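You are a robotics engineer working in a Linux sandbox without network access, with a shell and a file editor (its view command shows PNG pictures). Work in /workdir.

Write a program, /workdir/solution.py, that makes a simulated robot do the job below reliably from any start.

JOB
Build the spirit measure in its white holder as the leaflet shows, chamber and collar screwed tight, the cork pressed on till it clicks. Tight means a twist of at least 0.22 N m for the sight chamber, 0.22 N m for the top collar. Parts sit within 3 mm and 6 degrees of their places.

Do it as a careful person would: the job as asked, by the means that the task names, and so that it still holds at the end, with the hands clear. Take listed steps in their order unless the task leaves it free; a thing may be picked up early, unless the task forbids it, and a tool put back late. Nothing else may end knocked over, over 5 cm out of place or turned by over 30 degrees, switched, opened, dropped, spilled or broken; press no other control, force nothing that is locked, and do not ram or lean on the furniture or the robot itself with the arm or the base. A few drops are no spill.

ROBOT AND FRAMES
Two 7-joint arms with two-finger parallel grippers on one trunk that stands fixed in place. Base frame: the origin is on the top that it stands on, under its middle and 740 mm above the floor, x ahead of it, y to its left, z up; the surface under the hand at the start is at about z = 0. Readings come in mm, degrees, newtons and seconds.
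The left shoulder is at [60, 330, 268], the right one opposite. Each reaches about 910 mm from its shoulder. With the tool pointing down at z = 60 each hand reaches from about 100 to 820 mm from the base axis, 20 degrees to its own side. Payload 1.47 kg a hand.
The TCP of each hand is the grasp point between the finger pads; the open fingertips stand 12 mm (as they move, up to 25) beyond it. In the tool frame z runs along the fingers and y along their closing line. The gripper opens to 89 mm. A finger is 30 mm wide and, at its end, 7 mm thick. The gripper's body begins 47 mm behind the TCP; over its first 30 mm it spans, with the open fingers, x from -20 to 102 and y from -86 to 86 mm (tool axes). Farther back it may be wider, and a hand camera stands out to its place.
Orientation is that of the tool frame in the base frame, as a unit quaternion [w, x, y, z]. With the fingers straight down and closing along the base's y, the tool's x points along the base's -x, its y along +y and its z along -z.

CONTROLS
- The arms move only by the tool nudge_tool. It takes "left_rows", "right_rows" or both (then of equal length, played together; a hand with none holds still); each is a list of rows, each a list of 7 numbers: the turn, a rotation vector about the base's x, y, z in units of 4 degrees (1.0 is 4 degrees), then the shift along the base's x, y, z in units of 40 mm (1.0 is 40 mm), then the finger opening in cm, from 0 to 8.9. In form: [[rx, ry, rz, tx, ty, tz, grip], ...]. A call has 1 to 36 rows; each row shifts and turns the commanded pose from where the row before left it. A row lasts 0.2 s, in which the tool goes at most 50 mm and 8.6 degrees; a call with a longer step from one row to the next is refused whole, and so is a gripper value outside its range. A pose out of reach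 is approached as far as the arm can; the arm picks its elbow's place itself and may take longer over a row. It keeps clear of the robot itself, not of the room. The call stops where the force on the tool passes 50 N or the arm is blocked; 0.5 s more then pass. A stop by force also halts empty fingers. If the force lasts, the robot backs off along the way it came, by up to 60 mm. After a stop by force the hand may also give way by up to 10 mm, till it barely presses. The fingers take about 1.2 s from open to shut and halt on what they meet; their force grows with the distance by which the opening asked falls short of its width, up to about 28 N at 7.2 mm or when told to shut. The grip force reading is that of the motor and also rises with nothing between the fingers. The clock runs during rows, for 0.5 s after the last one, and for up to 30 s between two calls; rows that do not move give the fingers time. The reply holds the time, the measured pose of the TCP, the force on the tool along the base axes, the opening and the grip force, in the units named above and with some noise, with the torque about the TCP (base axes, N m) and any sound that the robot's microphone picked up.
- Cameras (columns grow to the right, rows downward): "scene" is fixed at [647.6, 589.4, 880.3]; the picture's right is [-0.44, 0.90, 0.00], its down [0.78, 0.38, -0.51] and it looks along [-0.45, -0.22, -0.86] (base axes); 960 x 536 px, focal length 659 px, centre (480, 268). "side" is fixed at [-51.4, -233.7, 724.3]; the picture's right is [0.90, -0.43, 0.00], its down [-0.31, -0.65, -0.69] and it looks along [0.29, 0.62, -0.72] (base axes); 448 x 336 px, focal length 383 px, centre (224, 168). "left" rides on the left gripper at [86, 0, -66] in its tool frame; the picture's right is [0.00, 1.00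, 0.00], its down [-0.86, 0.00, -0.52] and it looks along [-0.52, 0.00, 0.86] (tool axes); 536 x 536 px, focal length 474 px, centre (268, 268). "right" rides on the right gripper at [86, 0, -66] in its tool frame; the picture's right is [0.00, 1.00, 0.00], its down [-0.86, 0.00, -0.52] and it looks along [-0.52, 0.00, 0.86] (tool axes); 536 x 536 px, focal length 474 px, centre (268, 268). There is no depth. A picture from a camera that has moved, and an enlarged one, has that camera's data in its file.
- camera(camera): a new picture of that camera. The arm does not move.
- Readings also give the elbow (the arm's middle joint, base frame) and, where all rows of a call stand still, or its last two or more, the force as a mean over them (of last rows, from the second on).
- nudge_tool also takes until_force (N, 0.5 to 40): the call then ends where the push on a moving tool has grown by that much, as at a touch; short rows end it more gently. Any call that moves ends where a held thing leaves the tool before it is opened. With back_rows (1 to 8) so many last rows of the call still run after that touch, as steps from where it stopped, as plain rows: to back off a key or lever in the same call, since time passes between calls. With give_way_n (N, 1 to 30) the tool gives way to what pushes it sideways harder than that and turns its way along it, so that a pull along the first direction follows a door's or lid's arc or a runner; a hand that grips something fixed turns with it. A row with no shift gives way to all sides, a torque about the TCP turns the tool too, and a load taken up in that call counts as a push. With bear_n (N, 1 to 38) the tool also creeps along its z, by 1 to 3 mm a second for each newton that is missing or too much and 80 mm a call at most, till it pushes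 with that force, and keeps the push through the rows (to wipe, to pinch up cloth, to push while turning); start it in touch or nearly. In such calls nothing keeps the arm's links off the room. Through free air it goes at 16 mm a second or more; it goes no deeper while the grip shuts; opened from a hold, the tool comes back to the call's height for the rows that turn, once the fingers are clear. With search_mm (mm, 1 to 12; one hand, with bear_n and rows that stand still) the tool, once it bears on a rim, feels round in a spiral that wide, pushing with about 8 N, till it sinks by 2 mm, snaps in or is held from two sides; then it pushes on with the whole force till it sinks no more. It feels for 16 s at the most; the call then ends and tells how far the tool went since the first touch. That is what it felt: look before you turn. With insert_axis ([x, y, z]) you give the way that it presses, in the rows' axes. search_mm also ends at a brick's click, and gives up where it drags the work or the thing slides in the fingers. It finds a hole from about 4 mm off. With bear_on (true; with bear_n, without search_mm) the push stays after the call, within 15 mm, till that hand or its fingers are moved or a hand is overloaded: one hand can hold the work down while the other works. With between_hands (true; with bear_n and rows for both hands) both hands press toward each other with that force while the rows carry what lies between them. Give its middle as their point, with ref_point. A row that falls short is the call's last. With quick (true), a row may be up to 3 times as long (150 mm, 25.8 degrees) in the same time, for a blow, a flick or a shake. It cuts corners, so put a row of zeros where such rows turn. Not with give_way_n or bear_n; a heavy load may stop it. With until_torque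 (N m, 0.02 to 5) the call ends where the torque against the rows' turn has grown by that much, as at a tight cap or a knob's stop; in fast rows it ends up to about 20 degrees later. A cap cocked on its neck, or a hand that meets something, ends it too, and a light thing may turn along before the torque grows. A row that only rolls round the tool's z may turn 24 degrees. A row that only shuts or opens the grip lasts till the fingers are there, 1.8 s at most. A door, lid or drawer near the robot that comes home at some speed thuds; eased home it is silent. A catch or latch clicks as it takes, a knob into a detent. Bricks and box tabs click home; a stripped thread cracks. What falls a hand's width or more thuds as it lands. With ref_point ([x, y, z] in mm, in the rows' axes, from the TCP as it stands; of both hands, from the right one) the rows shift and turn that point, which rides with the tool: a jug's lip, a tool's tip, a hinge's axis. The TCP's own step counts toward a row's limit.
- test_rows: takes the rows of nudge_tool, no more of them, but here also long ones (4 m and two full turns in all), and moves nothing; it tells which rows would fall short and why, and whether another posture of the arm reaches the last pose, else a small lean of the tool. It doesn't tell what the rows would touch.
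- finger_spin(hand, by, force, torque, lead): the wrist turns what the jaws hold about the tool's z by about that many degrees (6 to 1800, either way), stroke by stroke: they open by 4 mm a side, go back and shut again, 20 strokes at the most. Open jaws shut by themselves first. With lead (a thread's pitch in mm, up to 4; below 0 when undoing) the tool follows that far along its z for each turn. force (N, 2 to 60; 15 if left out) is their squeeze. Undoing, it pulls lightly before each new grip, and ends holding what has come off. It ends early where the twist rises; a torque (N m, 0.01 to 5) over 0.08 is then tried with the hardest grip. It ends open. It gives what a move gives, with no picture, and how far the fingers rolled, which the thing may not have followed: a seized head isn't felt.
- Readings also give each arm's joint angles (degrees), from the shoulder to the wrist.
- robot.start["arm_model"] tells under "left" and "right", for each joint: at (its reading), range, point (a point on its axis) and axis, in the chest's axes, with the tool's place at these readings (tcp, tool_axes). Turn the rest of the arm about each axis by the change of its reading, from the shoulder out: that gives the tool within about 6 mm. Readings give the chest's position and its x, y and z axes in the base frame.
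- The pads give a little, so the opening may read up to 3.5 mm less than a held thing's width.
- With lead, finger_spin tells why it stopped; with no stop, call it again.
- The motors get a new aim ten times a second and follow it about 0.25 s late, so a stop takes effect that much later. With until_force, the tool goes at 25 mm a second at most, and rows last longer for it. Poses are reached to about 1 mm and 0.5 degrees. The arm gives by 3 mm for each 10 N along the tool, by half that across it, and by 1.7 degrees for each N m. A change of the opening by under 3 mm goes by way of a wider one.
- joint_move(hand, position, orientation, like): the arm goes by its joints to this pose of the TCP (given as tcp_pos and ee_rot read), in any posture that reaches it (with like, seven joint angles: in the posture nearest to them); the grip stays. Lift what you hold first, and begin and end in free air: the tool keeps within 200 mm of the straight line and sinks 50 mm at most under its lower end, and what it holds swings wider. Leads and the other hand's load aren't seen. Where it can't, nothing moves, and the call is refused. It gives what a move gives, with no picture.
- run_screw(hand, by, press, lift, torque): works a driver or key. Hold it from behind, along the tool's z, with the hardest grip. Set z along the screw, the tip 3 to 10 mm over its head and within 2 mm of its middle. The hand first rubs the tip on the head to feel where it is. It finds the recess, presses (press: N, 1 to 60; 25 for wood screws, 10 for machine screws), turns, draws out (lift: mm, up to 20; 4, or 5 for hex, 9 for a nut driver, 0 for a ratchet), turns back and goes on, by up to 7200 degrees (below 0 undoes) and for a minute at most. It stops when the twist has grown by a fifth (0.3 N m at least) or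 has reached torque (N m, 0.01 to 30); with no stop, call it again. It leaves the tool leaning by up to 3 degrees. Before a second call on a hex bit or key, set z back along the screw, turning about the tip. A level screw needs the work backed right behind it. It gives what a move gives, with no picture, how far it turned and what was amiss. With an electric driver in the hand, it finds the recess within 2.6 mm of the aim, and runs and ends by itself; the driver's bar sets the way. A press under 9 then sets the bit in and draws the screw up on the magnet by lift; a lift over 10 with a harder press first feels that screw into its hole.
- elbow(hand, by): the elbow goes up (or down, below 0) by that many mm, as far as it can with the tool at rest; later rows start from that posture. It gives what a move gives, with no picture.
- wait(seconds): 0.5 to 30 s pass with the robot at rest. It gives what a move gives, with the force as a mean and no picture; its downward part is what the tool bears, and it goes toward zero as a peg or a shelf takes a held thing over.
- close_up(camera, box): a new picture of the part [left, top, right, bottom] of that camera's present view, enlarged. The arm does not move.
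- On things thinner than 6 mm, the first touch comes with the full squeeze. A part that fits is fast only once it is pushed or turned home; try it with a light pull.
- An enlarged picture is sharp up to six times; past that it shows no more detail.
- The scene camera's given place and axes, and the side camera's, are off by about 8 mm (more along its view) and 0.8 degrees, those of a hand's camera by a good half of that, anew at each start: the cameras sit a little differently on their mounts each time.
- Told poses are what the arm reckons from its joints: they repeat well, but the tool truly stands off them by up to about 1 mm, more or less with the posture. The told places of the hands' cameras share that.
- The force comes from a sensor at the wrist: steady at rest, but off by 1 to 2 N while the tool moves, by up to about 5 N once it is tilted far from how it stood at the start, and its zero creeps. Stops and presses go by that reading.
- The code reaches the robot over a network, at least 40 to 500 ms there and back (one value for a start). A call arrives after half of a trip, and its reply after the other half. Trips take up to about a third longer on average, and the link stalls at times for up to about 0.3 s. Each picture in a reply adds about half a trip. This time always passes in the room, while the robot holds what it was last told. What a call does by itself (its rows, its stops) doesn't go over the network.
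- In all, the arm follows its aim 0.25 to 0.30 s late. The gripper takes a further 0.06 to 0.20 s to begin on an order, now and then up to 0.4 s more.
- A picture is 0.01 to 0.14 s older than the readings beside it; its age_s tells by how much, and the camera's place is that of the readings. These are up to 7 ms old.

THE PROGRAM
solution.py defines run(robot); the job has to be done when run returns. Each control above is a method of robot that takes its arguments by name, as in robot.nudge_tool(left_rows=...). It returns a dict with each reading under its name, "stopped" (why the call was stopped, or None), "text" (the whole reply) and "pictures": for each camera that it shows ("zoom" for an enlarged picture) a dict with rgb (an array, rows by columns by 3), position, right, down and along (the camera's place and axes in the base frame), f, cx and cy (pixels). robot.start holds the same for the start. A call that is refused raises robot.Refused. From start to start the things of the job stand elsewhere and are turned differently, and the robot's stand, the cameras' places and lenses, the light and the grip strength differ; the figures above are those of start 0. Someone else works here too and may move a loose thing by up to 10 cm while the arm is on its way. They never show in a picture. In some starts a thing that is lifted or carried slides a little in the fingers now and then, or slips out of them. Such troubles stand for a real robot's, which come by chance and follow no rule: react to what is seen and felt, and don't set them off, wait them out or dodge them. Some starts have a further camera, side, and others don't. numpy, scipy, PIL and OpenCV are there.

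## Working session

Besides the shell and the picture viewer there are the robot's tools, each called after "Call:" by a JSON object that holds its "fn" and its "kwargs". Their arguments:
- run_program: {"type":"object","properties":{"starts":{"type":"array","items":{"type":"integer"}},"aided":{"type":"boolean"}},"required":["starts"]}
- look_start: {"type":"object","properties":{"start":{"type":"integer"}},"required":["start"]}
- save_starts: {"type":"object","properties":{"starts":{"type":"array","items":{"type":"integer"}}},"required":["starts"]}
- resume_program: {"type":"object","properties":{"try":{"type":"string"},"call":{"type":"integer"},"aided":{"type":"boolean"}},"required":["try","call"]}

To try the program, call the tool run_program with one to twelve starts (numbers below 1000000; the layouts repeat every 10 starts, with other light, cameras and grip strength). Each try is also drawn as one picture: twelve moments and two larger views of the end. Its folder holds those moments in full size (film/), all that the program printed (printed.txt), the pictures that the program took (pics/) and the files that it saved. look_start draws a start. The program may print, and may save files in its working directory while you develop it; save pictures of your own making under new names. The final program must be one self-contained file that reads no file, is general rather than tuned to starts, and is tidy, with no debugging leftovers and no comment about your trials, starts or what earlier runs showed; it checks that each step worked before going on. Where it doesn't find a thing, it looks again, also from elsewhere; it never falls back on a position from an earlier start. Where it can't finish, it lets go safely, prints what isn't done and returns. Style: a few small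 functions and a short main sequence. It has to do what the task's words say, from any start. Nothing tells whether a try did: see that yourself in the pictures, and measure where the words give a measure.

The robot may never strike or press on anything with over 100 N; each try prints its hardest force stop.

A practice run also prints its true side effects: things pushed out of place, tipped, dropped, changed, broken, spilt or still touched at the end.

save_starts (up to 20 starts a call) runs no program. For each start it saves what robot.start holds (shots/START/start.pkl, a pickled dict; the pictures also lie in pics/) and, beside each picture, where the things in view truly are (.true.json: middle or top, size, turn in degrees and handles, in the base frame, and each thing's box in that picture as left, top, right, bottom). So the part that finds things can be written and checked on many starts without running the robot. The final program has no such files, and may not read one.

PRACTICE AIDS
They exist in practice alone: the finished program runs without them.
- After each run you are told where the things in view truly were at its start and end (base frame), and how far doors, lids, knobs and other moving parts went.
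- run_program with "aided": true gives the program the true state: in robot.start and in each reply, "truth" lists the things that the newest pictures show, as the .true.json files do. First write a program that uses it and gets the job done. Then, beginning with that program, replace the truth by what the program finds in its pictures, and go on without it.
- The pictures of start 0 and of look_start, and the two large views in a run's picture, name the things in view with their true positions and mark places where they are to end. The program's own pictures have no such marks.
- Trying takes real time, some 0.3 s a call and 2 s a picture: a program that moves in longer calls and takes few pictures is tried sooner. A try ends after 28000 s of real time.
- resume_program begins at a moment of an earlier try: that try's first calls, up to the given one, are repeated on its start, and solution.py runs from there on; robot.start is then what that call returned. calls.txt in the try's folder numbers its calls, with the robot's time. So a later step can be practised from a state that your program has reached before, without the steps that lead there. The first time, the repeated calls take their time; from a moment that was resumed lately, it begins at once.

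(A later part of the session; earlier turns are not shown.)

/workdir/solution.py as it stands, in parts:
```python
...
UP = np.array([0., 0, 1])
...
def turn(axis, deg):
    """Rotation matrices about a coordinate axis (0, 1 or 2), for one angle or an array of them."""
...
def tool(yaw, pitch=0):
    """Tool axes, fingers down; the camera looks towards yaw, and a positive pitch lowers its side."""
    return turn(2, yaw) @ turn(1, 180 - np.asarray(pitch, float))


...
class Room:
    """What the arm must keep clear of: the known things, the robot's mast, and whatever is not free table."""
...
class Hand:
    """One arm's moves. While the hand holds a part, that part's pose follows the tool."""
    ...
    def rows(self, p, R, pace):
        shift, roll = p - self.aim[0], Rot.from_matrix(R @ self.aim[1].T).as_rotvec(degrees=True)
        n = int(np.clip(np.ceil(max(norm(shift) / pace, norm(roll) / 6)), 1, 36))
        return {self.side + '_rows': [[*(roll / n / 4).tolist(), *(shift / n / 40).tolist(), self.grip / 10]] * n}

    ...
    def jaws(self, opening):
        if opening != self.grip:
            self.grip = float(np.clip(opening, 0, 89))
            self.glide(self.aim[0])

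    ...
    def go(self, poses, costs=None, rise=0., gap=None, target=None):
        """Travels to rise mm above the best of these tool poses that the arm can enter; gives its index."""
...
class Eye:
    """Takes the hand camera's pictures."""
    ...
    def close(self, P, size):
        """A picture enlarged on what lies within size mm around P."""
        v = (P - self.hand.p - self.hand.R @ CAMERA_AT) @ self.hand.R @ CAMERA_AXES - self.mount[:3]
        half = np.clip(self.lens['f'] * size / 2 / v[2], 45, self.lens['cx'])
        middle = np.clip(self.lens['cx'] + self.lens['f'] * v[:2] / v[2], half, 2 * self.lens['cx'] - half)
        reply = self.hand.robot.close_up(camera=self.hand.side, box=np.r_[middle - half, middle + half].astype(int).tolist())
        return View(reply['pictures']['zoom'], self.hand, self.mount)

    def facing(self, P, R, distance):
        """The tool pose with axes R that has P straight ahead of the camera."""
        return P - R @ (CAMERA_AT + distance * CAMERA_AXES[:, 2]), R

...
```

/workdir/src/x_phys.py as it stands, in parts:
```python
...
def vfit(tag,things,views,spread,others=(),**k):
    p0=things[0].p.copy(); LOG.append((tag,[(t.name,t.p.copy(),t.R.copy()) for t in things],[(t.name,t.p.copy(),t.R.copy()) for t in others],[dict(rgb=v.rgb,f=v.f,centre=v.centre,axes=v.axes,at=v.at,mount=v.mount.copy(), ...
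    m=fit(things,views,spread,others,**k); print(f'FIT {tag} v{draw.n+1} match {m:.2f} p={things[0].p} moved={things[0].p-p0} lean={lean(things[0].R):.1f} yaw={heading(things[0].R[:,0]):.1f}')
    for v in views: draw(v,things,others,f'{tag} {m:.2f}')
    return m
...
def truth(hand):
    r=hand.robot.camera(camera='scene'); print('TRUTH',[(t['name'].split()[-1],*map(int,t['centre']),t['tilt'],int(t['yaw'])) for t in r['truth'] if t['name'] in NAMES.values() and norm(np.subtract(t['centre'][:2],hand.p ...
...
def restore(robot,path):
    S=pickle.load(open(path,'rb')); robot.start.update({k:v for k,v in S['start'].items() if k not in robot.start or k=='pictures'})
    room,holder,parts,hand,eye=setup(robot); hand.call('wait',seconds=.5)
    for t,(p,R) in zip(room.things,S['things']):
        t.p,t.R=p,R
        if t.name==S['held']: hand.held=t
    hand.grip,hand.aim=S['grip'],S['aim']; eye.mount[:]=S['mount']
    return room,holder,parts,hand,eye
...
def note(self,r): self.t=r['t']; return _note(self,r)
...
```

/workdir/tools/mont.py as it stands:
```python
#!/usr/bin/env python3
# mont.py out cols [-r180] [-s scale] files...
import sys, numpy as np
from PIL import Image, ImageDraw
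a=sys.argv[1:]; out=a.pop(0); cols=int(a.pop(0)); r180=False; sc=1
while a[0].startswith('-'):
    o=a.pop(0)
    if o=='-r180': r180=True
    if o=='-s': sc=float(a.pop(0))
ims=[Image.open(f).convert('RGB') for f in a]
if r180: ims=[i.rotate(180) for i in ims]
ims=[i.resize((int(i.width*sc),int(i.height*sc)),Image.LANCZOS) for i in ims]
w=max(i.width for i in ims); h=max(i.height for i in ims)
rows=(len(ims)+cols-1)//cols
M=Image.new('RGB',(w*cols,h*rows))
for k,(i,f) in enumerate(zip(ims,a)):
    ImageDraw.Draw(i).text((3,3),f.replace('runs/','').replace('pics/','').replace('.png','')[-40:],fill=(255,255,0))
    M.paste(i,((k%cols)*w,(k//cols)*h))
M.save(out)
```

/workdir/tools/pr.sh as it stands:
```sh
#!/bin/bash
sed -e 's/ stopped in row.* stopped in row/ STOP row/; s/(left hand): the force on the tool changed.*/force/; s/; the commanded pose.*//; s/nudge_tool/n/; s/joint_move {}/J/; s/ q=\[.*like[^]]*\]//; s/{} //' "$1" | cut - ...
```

```bash
cd /workdir; tools/pr.sh runs/016_start1/printed.txt 400
```

```text
  576.8 wait {'seconds': 0.5} p=[307.  451.7 196. ] lean=0.4 yaw=-165 gap=26.0 g=22.3 F=[-0.7  0.1 -0.4] T=[-0.02 -0.11 -0.01]   
  581.8 n {'until_force': 4} p=[306.4 451.6 176.2] lean=0.4 yaw=-165 gap=26.0 g=23.2 F=[-1.4  0.2 -0.3] T=[-0.05 -0.16 -0.01]   
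   KEYS {'stopped': None, 't': 581.8, "left joints allow a turn about the tool's z of": [230.0, -250.0]} | []
foot [304.77 451.26 148.38]
  583.8 n {'until_force': 4} p=[306.9 451.7 171.2] lean=0.4 yaw=-165 gap=26.0 g=22.5 F=[-1.1  0.  -0.1] T=[-0.04 -0.1  -0.02]   
   KEYS {'stopped': None, 't': 583.8, "left joints allow a turn about the tool's z of": [230.0, -250.0]} | []
foot [305.27 451.36 143.38]
  586.7 n {'until_force': 3} p=[306.7 451.6 167.7] lean=0.4 yaw=-165 gap=26.0 g=22.5 F=[-1.  -0.1 -1.5] T=[-0.01 -0.1  -0.02]  STOP row 10 force
   KEYS {'stopped': "stopped in row 10 force
foot [305.07 451.26 139.88]
TRUTH [('body', 312, 451, 36, 1, -89), ('spring', 306, 450, 65, 1, -98), ('plunger', 307, 450, 83, 1, 126), ('seal', 306, 452, 105, 1, -68), ('seal', 306, 450, 49, 1, -30), ('ring', 307, 452, 134, 1, -1), ('chamber', 306, 451, 86, 1, -27), ('collar', 307, 451, 135, 1, -156), ('cork', 307, 451, 153, 1, 9)]
  588.9 n p=[306.9 451.9 168.6] lean=0.4 yaw=-165 gap=44.0 g=0.0 F=[-0.7  0.1 -0.5] T=[-0.02 -0.1  -0.03]   
  590.2 n p=[306.4 451.4 203.2] lean=0.4 yaw=-165 gap=44.0 g=0.0 F=[-0.7  0.1 -0.7] T=[-0.03 -0.1  -0.01]   
   KEYS {'stopped': None, 't': 590.2, "left joints allow a turn about the tool's z of": [230.0, -260.0]} | []
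foot [305.07 451.26 139.88]
FIT cork v1 match 0.91 p=[305.   450.23 139.35] moved=[-0.07 -1.03 -0.53] lean=0.3 yaw=44.8
  592.9 n p=[306.5 451.5 203.1] lean=0.4 yaw=-165 gap=0.0 g=22.2 F=[-0.6  0.1 -0.4] T=[-0.02 -0.09 -0.02]   
  598.4 n {'until_force': 5} p=[307.1 451.5 190.2] lean=0.3 yaw=-165 gap=0.0 g=22.2 F=[-1.   0.   0.4] T=[ 0.01 -0.13 -0.01]  STOP row 22 force
   KEYS {'stopped': "stopped in row 22 force
foot [305.   450.23 139.35]
TRUTH [('body', 312, 450, 36, 0, -89), ('spring', 306, 450, 65, 0, -99), ('plunger', 306, 450, 83, 0, 126), ('seal', 305, 451, 105, 0, -68), ('seal', 305, 450, 49, 0, -31), ('ring', 305, 451, 134, 0, -2), ('chamber', 305, 450, 86, 0, -27), ('collar', 305, 450, 135, 0, -156), ('cork', 305, 450, 153, 0, 8)]
  601.7 n {'until_force': 10} p=[306.9 451.6 190.2] lean=0.3 yaw=-165 gap=0.0 g=22.0 F=[-1.1 -0.2  0.3] T=[-0.04 -0.1  -0.02]  STOP row 9 force
   KEYS {'stopped': "stopped in row 9 force
foot [305.   450.23 139.35]
TRUTH [('body', 312, 450, 36, 0, -89), ('spring', 306, 450, 65, 0, -99), ('plunger', 306, 450, 83, 0, 126), ('seal', 306, 451, 105, 0, -68), ('seal', 305, 450, 49, 0, -31), ('ring', 305, 451, 134, 0, -2), ('chamber', 305, 450, 86, 0, -27), ('collar', 305, 450, 135, 0, -156), ('cork', 305, 450, 153, 0, 9)]
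  605.8 n {'until_force': 15} p=[307.6 451.8 190.2] lean=0.3 yaw=-165 gap=0.0 g=22.4 F=[-0.6 -0.7  0.4] T=[ 0.01 -0.08 -0.01]  STOP row 12 force
   KEYS {'stopped': "stopped in row 12 force
foot [305.   450.23 139.35]
TRUTH [('body', 312, 451, 36, 0, -90), ('spring', 306, 450, 65, 0, -99), ('plunger', 306, 450, 83, 0, 125), ('seal', 306, 451, 105, 0, -68), ('seal', 306, 450, 49, 0, -31), ('ring', 306, 451, 134, 0, -2), ('chamber', 306, 451, 86, 0, -27), ('collar', 305, 451, 135, 0, -156), ('cork', 305, 451, 153, 0, 8)]
  610.4 n {'until_force': 20} p=[307.5 451.6 190.2] lean=0.3 yaw=-165 gap=0.0 g=22.4 F=[-1.3  0.1  0.3] T=[-0.03 -0.12  0.  ]  STOP row 16 force
   KEYS {'stopped': "stopped in row 16 force
foot [305.   450.23 139.35]
TRUTH [('body', 312, 451, 36, 0, -90), ('spring', 306, 451, 65, 0, -99), ('plunger', 306, 450, 83, 0, 125), ('seal', 306, 451, 105, 0, -69), ('seal', 306, 451, 49, 0, -31), ('ring', 306, 451, 134, 0, -2), ('chamber', 306, 451, 86, 0, -27), ('collar', 306, 451, 135, 0, -157), ('cork', 306, 451, 153, 0, 8)]
  616.3 n {'until_force': 30} p=[309.5 453.2 190.3] lean=0.6 yaw=-165 gap=0.0 g=22.4 F=[-0.9  0.  -0.2] T=[ 0.   -0.14 -0.01]  STOP row 22 force
   KEYS {'stopped': "stopped in row 22 force
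foot [305.   450.23 139.35]
TRUTH [('body', 312, 451, 36, 0, -90), ('spring', 306, 450, 65, 0, -99), ('plunger', 306, 450, 83, 0, 125), ('seal', 306, 451, 105, 0, -69), ('seal', 306, 451, 49, 0, -31), ('ring', 306, 451, 134, 0, -2), ('chamber', 306, 451, 86, 0, -27), ('collar', 306, 451, 135, 0, -157), ('cork', 306, 451, 153, 0, 8)]
  618.3 n p=[309.6 453.2 200.1] lean=0.7 yaw=-165 gap=0.0 g=22.8 F=[-1.  -0.3 -0.4] T=[ 0.03 -0.13 -0.02]   
   KEYS {'stopped': None, 't': 618.3, "left joints allow a turn about the tool's z of": [230.0, -260.0]} | []
foot [305.   450.23 139.35]
  620.2 n p=[309.8 453.3 200.1] lean=0.6 yaw=-165 gap=43.6 g=0.1 F=[-0.5 -0.1 -0.3] T=[ 0.   -0.07 -0.02]   
FIT cork v2 match 0.91 p=[305.06 450.51 139.42] moved=[0.06 0.28 0.07] lean=0.1 yaw=44.8
```

```bash
cd /workdir; cat > src/y2.py <<'E'
def run(robot):
    room,holder,parts,hand,eye=restore(robot,'/workdir/runs/015_start1/state_over8.pkl'); part=parts[8]
    def g(dz,pace,**o):
        r=robot.nudge_tool(**hand.rows(hand.aim[0]-UP*dz,hand.aim[1],pace),**o); hand.note(r); hand.aim=(hand.p if r['stopped'] else hand.aim[0]-UP*dz),hand.aim[1]
        print('foot',part.p,hand.force,hand.torque,r['stopped'],[l for l in r['text'].split('\n') if l.split(':')[0] not in robot.start])
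        return r
    g(20,2,until_force=4); g(4,1)
    for i in range(14): r=g(.6,.6)
    print(r['text'])
    for i in range(5): g(-1,1)
    hand.held=None; hand.jaws(44); g(-35,20); vfit('cork',[part],[eye.close(part.middle,60)],[.5,.5,2,1,1,0],parts[:8]); truth(hand)
E
cat src/[a-f]_*.py src/x_phys.py src/y2.py > solution.py
```

```text
(no output)
```

Call:
{"fn": "resume_program", "kwargs": {"try": "015_start1", "call": 279, "aided": true}}

```text
start 1: the program ran to its end; ended at 608 s after 26 calls; force stops 0; side effects: none; picture: runs/017_start1/film.png
truly, at the start (base frame, mm): valve body middle [99.0, 578.0, 30.0], turned -36.0 degrees; valve spring middle [357.0, 609.0, 13.0], turned -84.0 degrees; plunger middle [362.0, 548.0, 25.0], turned 141.0 degrees; chamber seal middle [214.0, 677.0, 21.0], turned 0.0 degrees; chamber seal middle [214.0, 597.0, 21.0], turned 0.0 degrees; size ring middle [192.0, 466.0, 6.0], turned 9.0 degrees; sight chamber middle [308.0, 305.0, 34.0], turned -45.0 degrees; top collar middle [228.0, 280.0, 27.0], turned 27.0 degrees; bottle cork middle [336.0, 214.0, 13.0], turned -36.0 degrees; shaker leaflet middle [559.0, -130.0, 133.0], turned -90.0 degrees; shaker mat middle [255.0, 85.0, 3.0], turned -90.0 degrees; drying board middle [254.0, 637.0, 16.0], turned -90.0 degrees; small shaker middle [250.0, -103.0, 68.0], turned -90.0 degrees; linen organiser middle [152.0, 960.0, 18.0], turned -180.0 degrees; divider middle [380.0, 795.0, 34.0], turned 180.0 degrees; measure leaflet middle [522.0, 441.0, 133.0], turned -94.0 degrees
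truly, at the end (base frame, mm): valve body middle [312.0, 450.0, 36.0], turned -90.0 degrees; valve spring middle [306.0, 450.0, 65.0], turned -99.0 degrees; plunger middle [306.0, 450.0, 83.0], turned 125.0 degrees; chamber seal middle [306.0, 451.0, 105.0], turned -69.0 degrees; chamber seal middle [305.0, 450.0, 49.0], turned -31.0 degrees; size ring middle [305.0, 451.0, 134.0], turned -2.0 degrees; sight chamber middle [305.0, 450.0, 86.0], turned -28.0 degrees; top collar middle [305.0, 450.0, 135.0], turned -157.0 degrees; bottle cork middle [305.0, 450.0, 153.0], turned 8.0 degrees; measure leaflet middle [522.0, 441.0, 133.0], turned -94.0 degrees; drying board middle [254.0, 637.0, 16.0], turned -90.0 degrees; grip block middle [335.0, -330.0, 61.0], turned -90.0 degrees; mixing ball middle [335.0, -408.0, 26.0], turned 0.0 degrees; divider middle [380.0, 795.0, 34.0], turned 180.0 degrees; divider rest middle [380.0, 795.0, 10.0], turned 180.0 degrees; shaker mat middle [255.0, 85.0, 3.0], turned -90.0 degrees
[]
foot [304.97 451.16 140.78] [-1.2 -0.2  0.7] [-0.07 -0.1  -0.01] None []
foot [304.97 451.06 140.88] [-0.9  0.1  0.1] [-0.08 -0.06 -0.02] None []
foot [304.97 451.06 140.68] [-1.4 -0.3  1.8] [-0.03 -0.08 -0.01] None []
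foot [304.87 451.06 140.58] [-1.6  0.   2.5] [-0.08 -0.1  -0.01] None []
foot [304.6  450.91 139.68] [-1.8 -0.3  3.4] [-0.03 -0.06  0.  ] None ['heard: snap']
foot [304.6  451.01 139.68] [-1.8 -0.2  3.3] [-0.05 -0.08 -0.03] None []
foot [304.8  451.11 139.68] [-2.1 -0.5  4.9] [-0.03 -0.06 -0.03] None []
foot [305.16 451.32 139.68] [-2.2 -0.6  6.6] [-0.05  0.   -0.03] None []
foot [305.46 451.42 139.68] [-2.5 -0.4  6.6] [-0.07 -0.04 -0.04] None []
foot [306.16 451.82 139.78] [-3.1 -0.6  8.7] [-0.05 -0.06 -0.03] None []
t: 597.6
left_tcp_pos: [307.8, 452.1, 167.6]
left_ee_rot: [-0.004, 0.992, 0.128, 0.001]
left_contact_force: [-3.1, -0.6, 8.7]
left_ft_torque: [-0.05, -0.06, -0.03]
left_finger_gap: 26.0
left_gripper_force: 22.1
left_joint angles: [-25.7, -36.2, -0.4, 159.2, -0.6, 56.7, -10.9]
left_elbow: [-58.0, 274.0, 536.0]
right_tcp_pos: [330.5, -519.6, 399.6]
right_ee_rot: [0.002, 1.0, 0.001, 0.001]
right_contact_force: [-0.2, -0.1, -0.7]
right_ft_torque: [0.02, -0.02, -0.01]
right_finger_gap: 88.8
right_gripper_force: 0.1
right_joint angles: [-32.8, -26.8, -1.5, 114.2, -0.8, 92.5, -34.3]
right_elbow: [-12.1, -285.0, 553.1]
left joints allow a turn about the tool's z of: [220.0, -240.0]
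chest position: [-0.0, 0.1, 268.0]
chest axes: [[1.0, 0.0, 0.0001], [0.0, 1.0, 0.0001], [-0.0001, -0.0001, 1.0]]
foot [305.61 451.22 139.58] [-2.7  0.3  6. ] [-0.01 -0.11 -0.02] None []
foot [305.66 451.42 139.58] [-2.3  0.   4.6] [-0.02 -0.08 -0.04] None []
foot [304.66 451.22 139.38] [-0.7 -0.8  2.4] [ 0.01 -0.11 -0.01] None []
foot [304.56 451.12 139.38] [-0.7 -0.3  0. ] [ 0.   -0.11 -0.02] None []
foot [304.47 451.06 139.58] [-0.7  0.1 -2.1] [-0.02 -0.12 -0.01] None []
  604.9 nudge_tool {} p=[306.4 451.6 168.6] lean=0.4 yaw=-165 gap=44.0 g=0.1 F=[-0.8 -0.1 -0.4] T=[ 0.01 -0.13  0.  ]   
foot [304.47 451.06 139.58] [-0.7 -0.1 -0.7] [ 0.   -0.09 -0.01] None []
FIT cork v1 match 0.90 p=[304.76 450.26 139.15] moved=[ 0.3  -0.79 -0.43] lean=0.3 yaw=44.8
TRUTH [('body', 312, 450, 36, 0, -90), ('spring', 306, 450, 65, 0, -99), ('plunger', 306, 450, 83, 0, 125), ('seal', 306, 451, 105, 0, -69), ('seal', 305, 450, 49, 0, -31), ('ring', 305, 451, 134, 0, -2), ('chamber', 305, 450, 86, 0, -28), ('collar', 305, 450, 135, 0, -157), ('cork', 305, 450, 153, 0, 8)]
```

```bash
cd /workdir; ls runs; tools/pr.sh $(ls -d runs/* | tail -1)/printed.txt 300
```

```text
002_start1
003_start1
004_start1
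005_start9
006_start1
007_start1
008_start1
009_start1
010_start1
011_start1
012_start1
013_start1
014_start1
015_start1
016_start1
017_start1
  576.8 wait {'seconds': 0.5} p=[307.  451.7 196. ] lean=0.4 yaw=-165 gap=26.0 g=22.3 F=[-1.   0.  -0.4] T=[-0.01 -0.15 -0.01]   
foot [304.97 451.26 147.98] [-0.9  0.  -0.3] [-0.04 -0.09  0.  ] None []
foot [305.27 451.36 143.68] [-1.   0.1 -0.3] [-0.05 -0.1   0.  ] None []
foot [305.27 451.26 143.68] [-1.2  0.1 -0.3] [-0.05 -0.12 -0.02] None []
foot [305.17 451.06 142.78] [-1.2  0.  -0.3] [-0.02 -0.12 -0.01] None []
foot [305.17 451.06 142.78] [-1.1 -0.2 -0.4] [-0.01 -0.1  -0.01] None []
foot [305.07 451.16 141.38] [-1.   0.1 -0.3] [-0.05 -0.1  -0.02] None []
foot [304.97 451.16 140.78] [-1.2 -0.2  0.7] [-0.07 -0.1  -0.01] None []
foot [304.97 451.06 140.88] [-0.9  0.1  0.1] [-0.08 -0.06 -0.02] None []
foot [304.97 451.06 140.68] [-1.4 -0.3  1.8] [-0.03 -0.08 -0.01] None []
foot [304.87 451.06 140.58] [-1.6  0.   2.5] [-0.08 -0.1  -0.01] None []
foot [304.6  450.91 139.68] [-1.8 -0.3  3.4] [-0.03 -0.06  0.  ] None ['heard: snap']
foot [304.6  451.01 139.68] [-1.8 -0.2  3.3] [-0.05 -0.08 -0.03] None []
foot [304.8  451.11 139.68] [-2.1 -0.5  4.9] [-0.03 -0.06 -0.03] None []
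foot [305.16 451.32 139.68] [-2.2 -0.6  6.6] [-0.05  0.   -0.03] None []
foot [305.46 451.42 139.68] [-2.5 -0.4  6.6] [-0.07 -0.04 -0.04] None []
foot [306.16 451.82 139.78] [-3.1 -0.6  8.7] [-0.05 -0.06 -0.03] None []
t: 597.6
left_tcp_pos: [307.8, 452.1, 167.6]
left_ee_rot: [-0.004, 0.992, 0.128, 0.001]
left_contact_force: [-3.1, -0.6, 8.7]
left_ft_torque: [-0.05, -0.06, -0.03]
left_finger_gap: 26.0
left_gripper_force: 22.1
left_joint angles: [-25.7, -36.2, -0.4, 159.2, -0.6, 56.7, -10.9]
left_elbow: [-58.0, 274.0, 536.0]
right_tcp_pos: [330.5, -519.6, 399.6]
right_ee_rot: [0.002, 1.0, 0.001, 0.001]
right_contact_force: [-0.2, -0.1, -0.7]
right_ft_torque: [0.02, -0.02, -0.01]
right_finger_gap: 88.8
right_gripper_force: 0.1
right_joint angles: [-32.8, -26.8, -1.5, 114.2, -0.8, 92.5, -34.3]
right_elbow: [-12.1, -285.0, 553.1]
left joints allow a turn about the tool's z of: [220.0, -240.0]
chest position: [-0.0, 0.1, 268.0]
chest axes: [[1.0, 0.0, 0.0001], [0.0, 1.0, 0.0001], [-0.0001, -0.0001, 1.0]]
foot [305.61 451.22 139.58] [-2.7  0.3  6. ] [-0.01 -0.11 -0.02] None []
foot [305.66 451.42 139.58] [-2.3  0.   4.6] [-0.02 -0.08 -0.04] None []
foot [304.66 451.22 139.38] [-0.7 -0.8  2.4] [ 0.01 -0.11 -0.01] None []
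foot [304.56 451.12 139.38] [-0.7 -0.3  0. ] [ 0.   -0.11 -0.02] None []
foot [304.47 451.06 139.58] [-0.7  0.1 -2.1] [-0.02 -0.12 -0.01] None []
  604.9 n p=[306.4 451.6 168.6] lean=0.4 yaw=-165 gap=44.0 g=0.1 F=[-0.8 -0.1 -0.4] T=[ 0.01 -0.13  0.  ]   
foot [304.47 451.06 139.58] [-0.7 -0.1 -0.7] [ 0.   -0.09 -0.01] None []
FIT cork v1 match 0.90 p=[304.76 450.26 139.15] moved=[ 0.3  -0.79 -0.43] lean=0.3 yaw=44.8
TRUTH [('body', 312, 450, 36, 0, -90), ('spring', 306, 450, 65, 0, -99), ('plunger', 306, 450, 83, 0, 125), ('seal', 306, 451, 105, 0, -69), ('seal', 305, 450, 49, 0, -31), ('ring', 305, 451, 134, 0, -2), ('chamber', 305, 450, 86, 0, -28), ('collar', 305, 450, 135, 0, -157), ('cork', 305, 450, 153, 
```

```bash
cd /workdir; grep -o "heard[^,]*" runs/016_start1/printed.txt; ls shots/0 shots/0/pics; python3 - <<'E'
import json,glob,pickle
for s in range(10):
    T={}
    for f in glob.glob(f'/workdir/shots/{s}/pics/*.true.json'):
        d=json.load(open(f))
        for t in (d if isinstance(d,list) else d.get('things',[])):
            k=(t['name'],tuple(t.get('centre',t.get('middle',[])))); T[k]=t
    print(s,[(k[0].split()[-1] if 'leaflet' not in k[0] else k[0][0]+'leaf',*map(int,k[1]),int(t['yaw']))+((t['tilt'],) if t.get('tilt') else ()) for k,t in sorted(T.items())])
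E
```

```text
heard': 'snap'
heard: snap'
shots/0:
pics
start.pkl

shots/0/pics:
000_left.json
000_left.png
000_left.true.json
000_right.json
000_right.png
000_right.true.json
000_scene.json
000_scene.png
000_scene.true.json
000_side.json
000_side.png
000_side.true.json
0 [('cork', 216, 356, 13, -73), ('seal', 314, 500, 21, -3), ('seal', 318, 580, 21, -3), ('divider', 380, 695, 34, 180), ('rest', 380, 695, 10, 180), ('organiser', 152, 860, 18, -180), ('mleaf', 611, 313, 133, -89), ('plunger', 147, 558, 25, 119), ('sleaf', 559, -230, 133, -90), ('mat', 255, -15, 3, -90), ('chamber', 221, 296, 34, -58), ('ring', 389, 370, 6, -146), ('shaker', 250, -203, 68, -90), ('collar', 97, 79, 27, 56), ('body', 121, 202, 30, -70), ('spring', 196, 595, 13, -118)]
1 [('cork', 336, 214, 13, -36), ('seal', 214, 597, 21, 0), ('seal', 214, 677, 21, 0), ('divider', 380, 795, 34, 180), ('board', 254, 637, 16, -90), ('organiser', 152, 960, 18, -180), ('mleaf', 522, 441, 133, -94), ('plunger', 362, 548, 25, 141), ('sleaf', 559, -130, 133, -90), ('mat', 255, 85, 3, -90), ('chamber', 308, 305, 34, -45), ('ring', 192, 466, 6, 9), ('shaker', 250, -103, 68, -90), ('collar', 228, 280, 27, 27), ('body', 99, 578, 30, -36), ('spring', 357, 609, 13, -84)]
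2 [('cork', 232, 257, 13, -166), ('seal', 234, 552, 21, -1), ('seal', 235, 632, 21, -1), ('board', 274, 591, 16, -91), ('organiser', 152, 910, 18, -180), ('mleaf', 572, 340, 133, -87), ('seal', 335, -302, 9, 0), ('plunger', 209, 464, 25, 100), ('sleaf', 559, -180, 133, -90), ('mat', 255, 35, 3, -90), ('chamber', 395, 173, 34, 94), ('ring', 151, 455, 6, 135), ('shaker', 250, -153, 68, -90), ('collar', 252, 317, 27, 144), ('body', 369, 421, 30, 53), ('spring', 417, 565, 13, 12)]Traceback (most recent call last):
  File "<stdin>", line 8, in <module>
KeyError: 'yaw'
```

```bash
cd /workdir; python3 tools/mont.py /tmp/m1.jpg 2 -s 0.72 shots/{0,2,3,4,5,6,7,8}/pics/000_scene.png
```

```text
(no output)
```

View /tmp/m1.jpg

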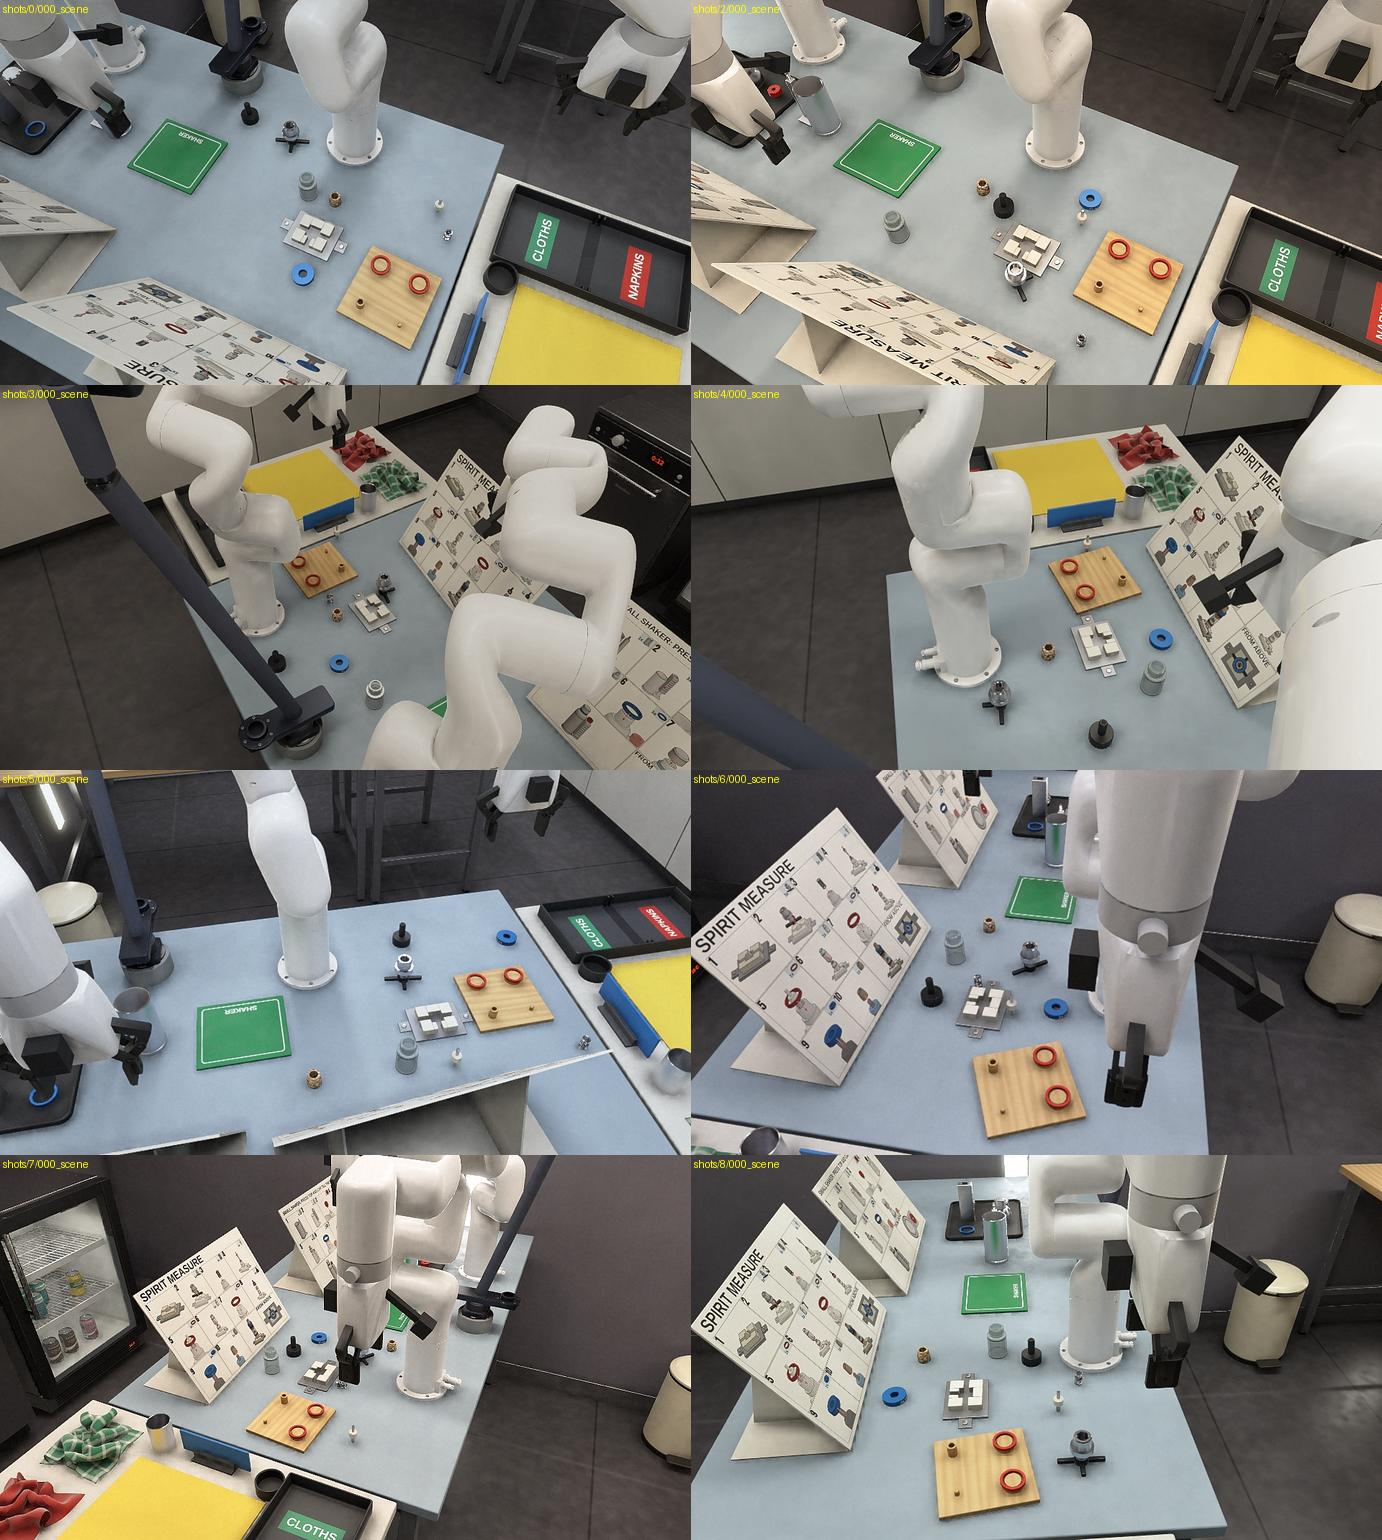

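```bash
cd /workdir; python3 - <<'E'
import pickle,numpy as np
for s in range(20):
    d=pickle.load(open(f'shots/{s}/start.pkl','rb'))
    print(s,d['left_tcp_pos'],d['left_joint angles'],d['right_tcp_pos'],d['right_joint angles'],d['right_ee_rot'],list(d['pictures']),d['pictures']['left']['f'])
E
cat > src/y2.py <<'E'
def run(robot):
    room=Room(); hand=Hand(robot,'left',room); eye=Eye(hand); D=[]
    right=Hand(robot,'right',room); right.go([(np.array([330.,-520,400]),tool(y)) for y in (90,120,150,180)])
    base=hand.arm.shoulder*[1,1,0]
    for az in (80,42,0,-42,-80):
        P=base+turn(2,az)@[270,0,0]
        hand.go([eye.facing(P,tool(az+y,-28),480) for y in (0,180)])
        r=robot.camera(camera='left'); D.append((r['pictures']['left'],r['truth'],hand.gap,hand.q))
    pickle.dump(D,open('survey.pkl','wb'))
E
cat src/[a-f]_*.py src/x_phys.py src/y2.py > solution.py
```

```text
0 [68.4, 730.4, 314.8] [-86.7, -15.3, -1.8, 118.5, -0.5, 76.8, 91.6] [389.4, 44.7, 318.3] [44.4, 3.8, 4.5, 97.6, -0.3, 78.5, -131.0] [0.0, 0.001, 1.0, 0.0] ['scene', 'right', 'left', 'side'] 473.9
1 [67.6, 730.3, 265.8] [-87.8, -14.5, -1.0, 125.8, -0.2, 68.7, 91.3] [455.0, 81.9, 247.5] [43.0, 19.1, 3.9, 89.1, -1.3, 71.9, -133.0] [-0.001, 0.0, 1.0, -0.001] ['scene', 'right', 'left', 'side'] 473.9
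2 [68.0, 730.8, 342.9] [-86.2, -15.1, -2.2, 113.7, -0.6, 81.3, 91.7] [462.0, 24.0, 260.3] [31.8, 11.8, 10.7, 97.2, -2.3, 71.2, -137.0] [0.0, 0.0, 1.0, 0.0] ['scene', 'right', 'left', 'side'] 473.9
3 [363.5, 502.9, 322.8] [-52.1, -26.8, 17.7, 125.6, 8.0, 80.2, 142.3] [495.5, 7.8, 300.8] [22.8, 15.0, 17.7, 86.9, -4.6, 78.7, -139.3] [0.001, -0.001, 1.0, 0.001] ['scene', 'right', 'left', 'side'] 473.9
4 [68.5, 730.8, 279.5] [-87.7, -14.9, -1.0, 123.9, -0.3, 70.9, 91.5] [388.5, 53.2, 343.4] [44.6, 5.3, 5.1, 91.6, -0.4, 83.1, -130.3] [0.0, -0.001, 1.0, 0.0] ['scene', 'right', 'left', 'side'] 473.9
5 [68.6, 730.3, 289.2] [-86.8, -15.1, -1.8, 122.5, -0.4, 72.6, 91.7] [461.4, 33.8, 268.4] [34.7, 12.8, 8.5, 94.4, -1.9, 72.9, -136.5] [0.0, 0.0, 1.0, 0.0] ['scene', 'right', 'left', 'side'] 473.9
6 [68.5, 730.4, 329.3] [-86.8, -15.3, -1.8, 116.2, -0.5, 79.1, 91.6] [389.8, 38.3, 276.5] [43.4, 3.2, 4.9, 105.2, -0.3, 71.6, -131.6] [0.0, 0.0, 1.0, 0.0] ['scene', 'right', 'left', 'side'] 473.9
7 [68.5, 730.2, 349.9] [-86.9, -15.0, -1.6, 112.5, -0.4, 82.5, 91.6] [388.5, 48.3, 345.1] [43.9, 4.6, 5.4, 92.3, -0.4, 83.2, -130.6] [-0.001, 0.001, 1.0, 0.0] ['scene', 'right', 'left', 'side'] 473.9
8 [68.5, 730.3, 324.5] [-86.0, -15.3, -2.4, 116.9, -0.6, 78.4, 91.8] [462.6, 10.0, 338.0] [30.6, 10.0, 10.8, 86.9, -1.9, 83.3, -138.6] [0.0, 0.0, 1.0, 0.0] ['scene', 'right', 'left', 'side'] 473.9
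9 [68.5, 730.5, 345.8] [-86.8, -15.1, -1.7, 113.3, -0.4, 81.8, 91.6] [385.1, 69.3, 305.3] [46.6, 7.0, 4.5, 95.8, -0.6, 77.2, -128.8] [0.0, -0.001, 1.0, 0.0] ['scene', 'right', 'left', 'side'] 473.9
10 [68.2, 730.7, 349.9] [-86.8, -14.8, -1.8, 112.3, -0.4, 82.7, 91.8] [388.0, 51.3, 334.4] [45.6, 4.8, 3.9, 93.8, -0.4, 81.4, -130.5] [0.0, 0.0, 1.0, 0.0] ['scene', 'right', 'left', 'side'] 473.9
11 [68.1, 730.4, 350.5] [-86.6, -15.1, -1.9, 112.6, -0.5, 82.4, 91.8] [462.7, 5.3, 345.3] [30.1, 9.5, 10.9, 86.2, -1.8, 84.4, -139.0] [0.0, 0.0, 1.0, 0.0] ['scene', 'right', 'left', 'side'] 473.9
12 [68.0, 730.6, 350.2] [-86.9, -15.0, -1.7, 112.5, -0.4, 82.5, 91.6] [385.8, 67.9, 308.6] [46.4, 6.8, 4.6, 95.6, -0.6, 77.6, -128.9] [0.001, 0.0, 1.0, 0.001] ['scene', 'right', 'left', 'side'] 473.9
13 [381.2, 515.3, 292.6] [-64.1, -24.4, 28.5, 126.9, 11.8, 75.0, 139.2] [455.8, 76.5, 281.2] [42.1, 18.1, 4.5, 85.1, -1.4, 76.9, -133.3] [-0.001, 0.0, 1.0, 0.0] ['scene', 'right', 'left', 'side'] 473.9
14 [364.6, 527.3, 329.6] [-49.1, -23.3, 13.0, 122.4, 5.2, 80.4, 142.1] [388.1, 53.3, 336.9] [45.6, 5.2, 4.2, 93.0, -0.4, 81.9, -130.3] [0.0, 0.0, 1.0, 0.0] ['scene', 'right', 'left', 'side'] 473.9
15 [68.6, 730.6, 287.2] [-85.8, -15.1, -2.7, 122.8, -0.7, 72.2, 91.8] [462.3, 12.8, 341.8] [31.3, 10.4, 10.4, 85.7, -1.9, 84.0, -138.2] [0.001, 0.001, 1.0, 0.0] ['scene', 'right', 'left', 'side'] 473.9
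16 [68.4, 730.5, 307.4] [-87.2, -15.3, -1.4, 119.7, -0.4, 75.5, 91.5] [461.9, 28.3, 285.3] [36.3, 11.8, 6.2, 93.0, -1.4, 75.1, -137.3] [0.002, 0.0, 1.0, 0.0] ['scene', 'right', 'left', 'side'] 473.9
17 [68.7, 730.2, 350.9] [-86.5, -15.1, -1.9, 112.5, -0.5, 82.6, 91.7] [462.3, 20.1, 287.9] [32.6, 10.9, 9.4, 93.8, -1.9, 75.5, -137.6] [0.0, 0.0, 1.0, -0.001] ['scene', 'right', 'left', 'side'] 473.9
18 [68.5, 730.7, 349.8] [-86.9, -15.0, -1.6, 112.5, -0.4, 82.5, 91.5] [454.9, 84.3, 247.4] [43.3, 19.4, 3.7, 88.8, -1.3, 71.9, -132.8] [0.0, 0.0, 1.0, 0.0] ['scene', 'right', 'left', 'side'] 473.9
19 [386.6, 489.5, 314.9] [-36.1, -22.8, 8.2, 124.7, 3.3, 77.9, 150.8] [462.9, 11.5, 339.3] [35.6, 10.1, 5.4, 86.4, -1.1, 83.5, -138.8] [0.002, 0.001, 1.0, -0.001] ['scene', 'right', 'left', 'side'] 473.9
```

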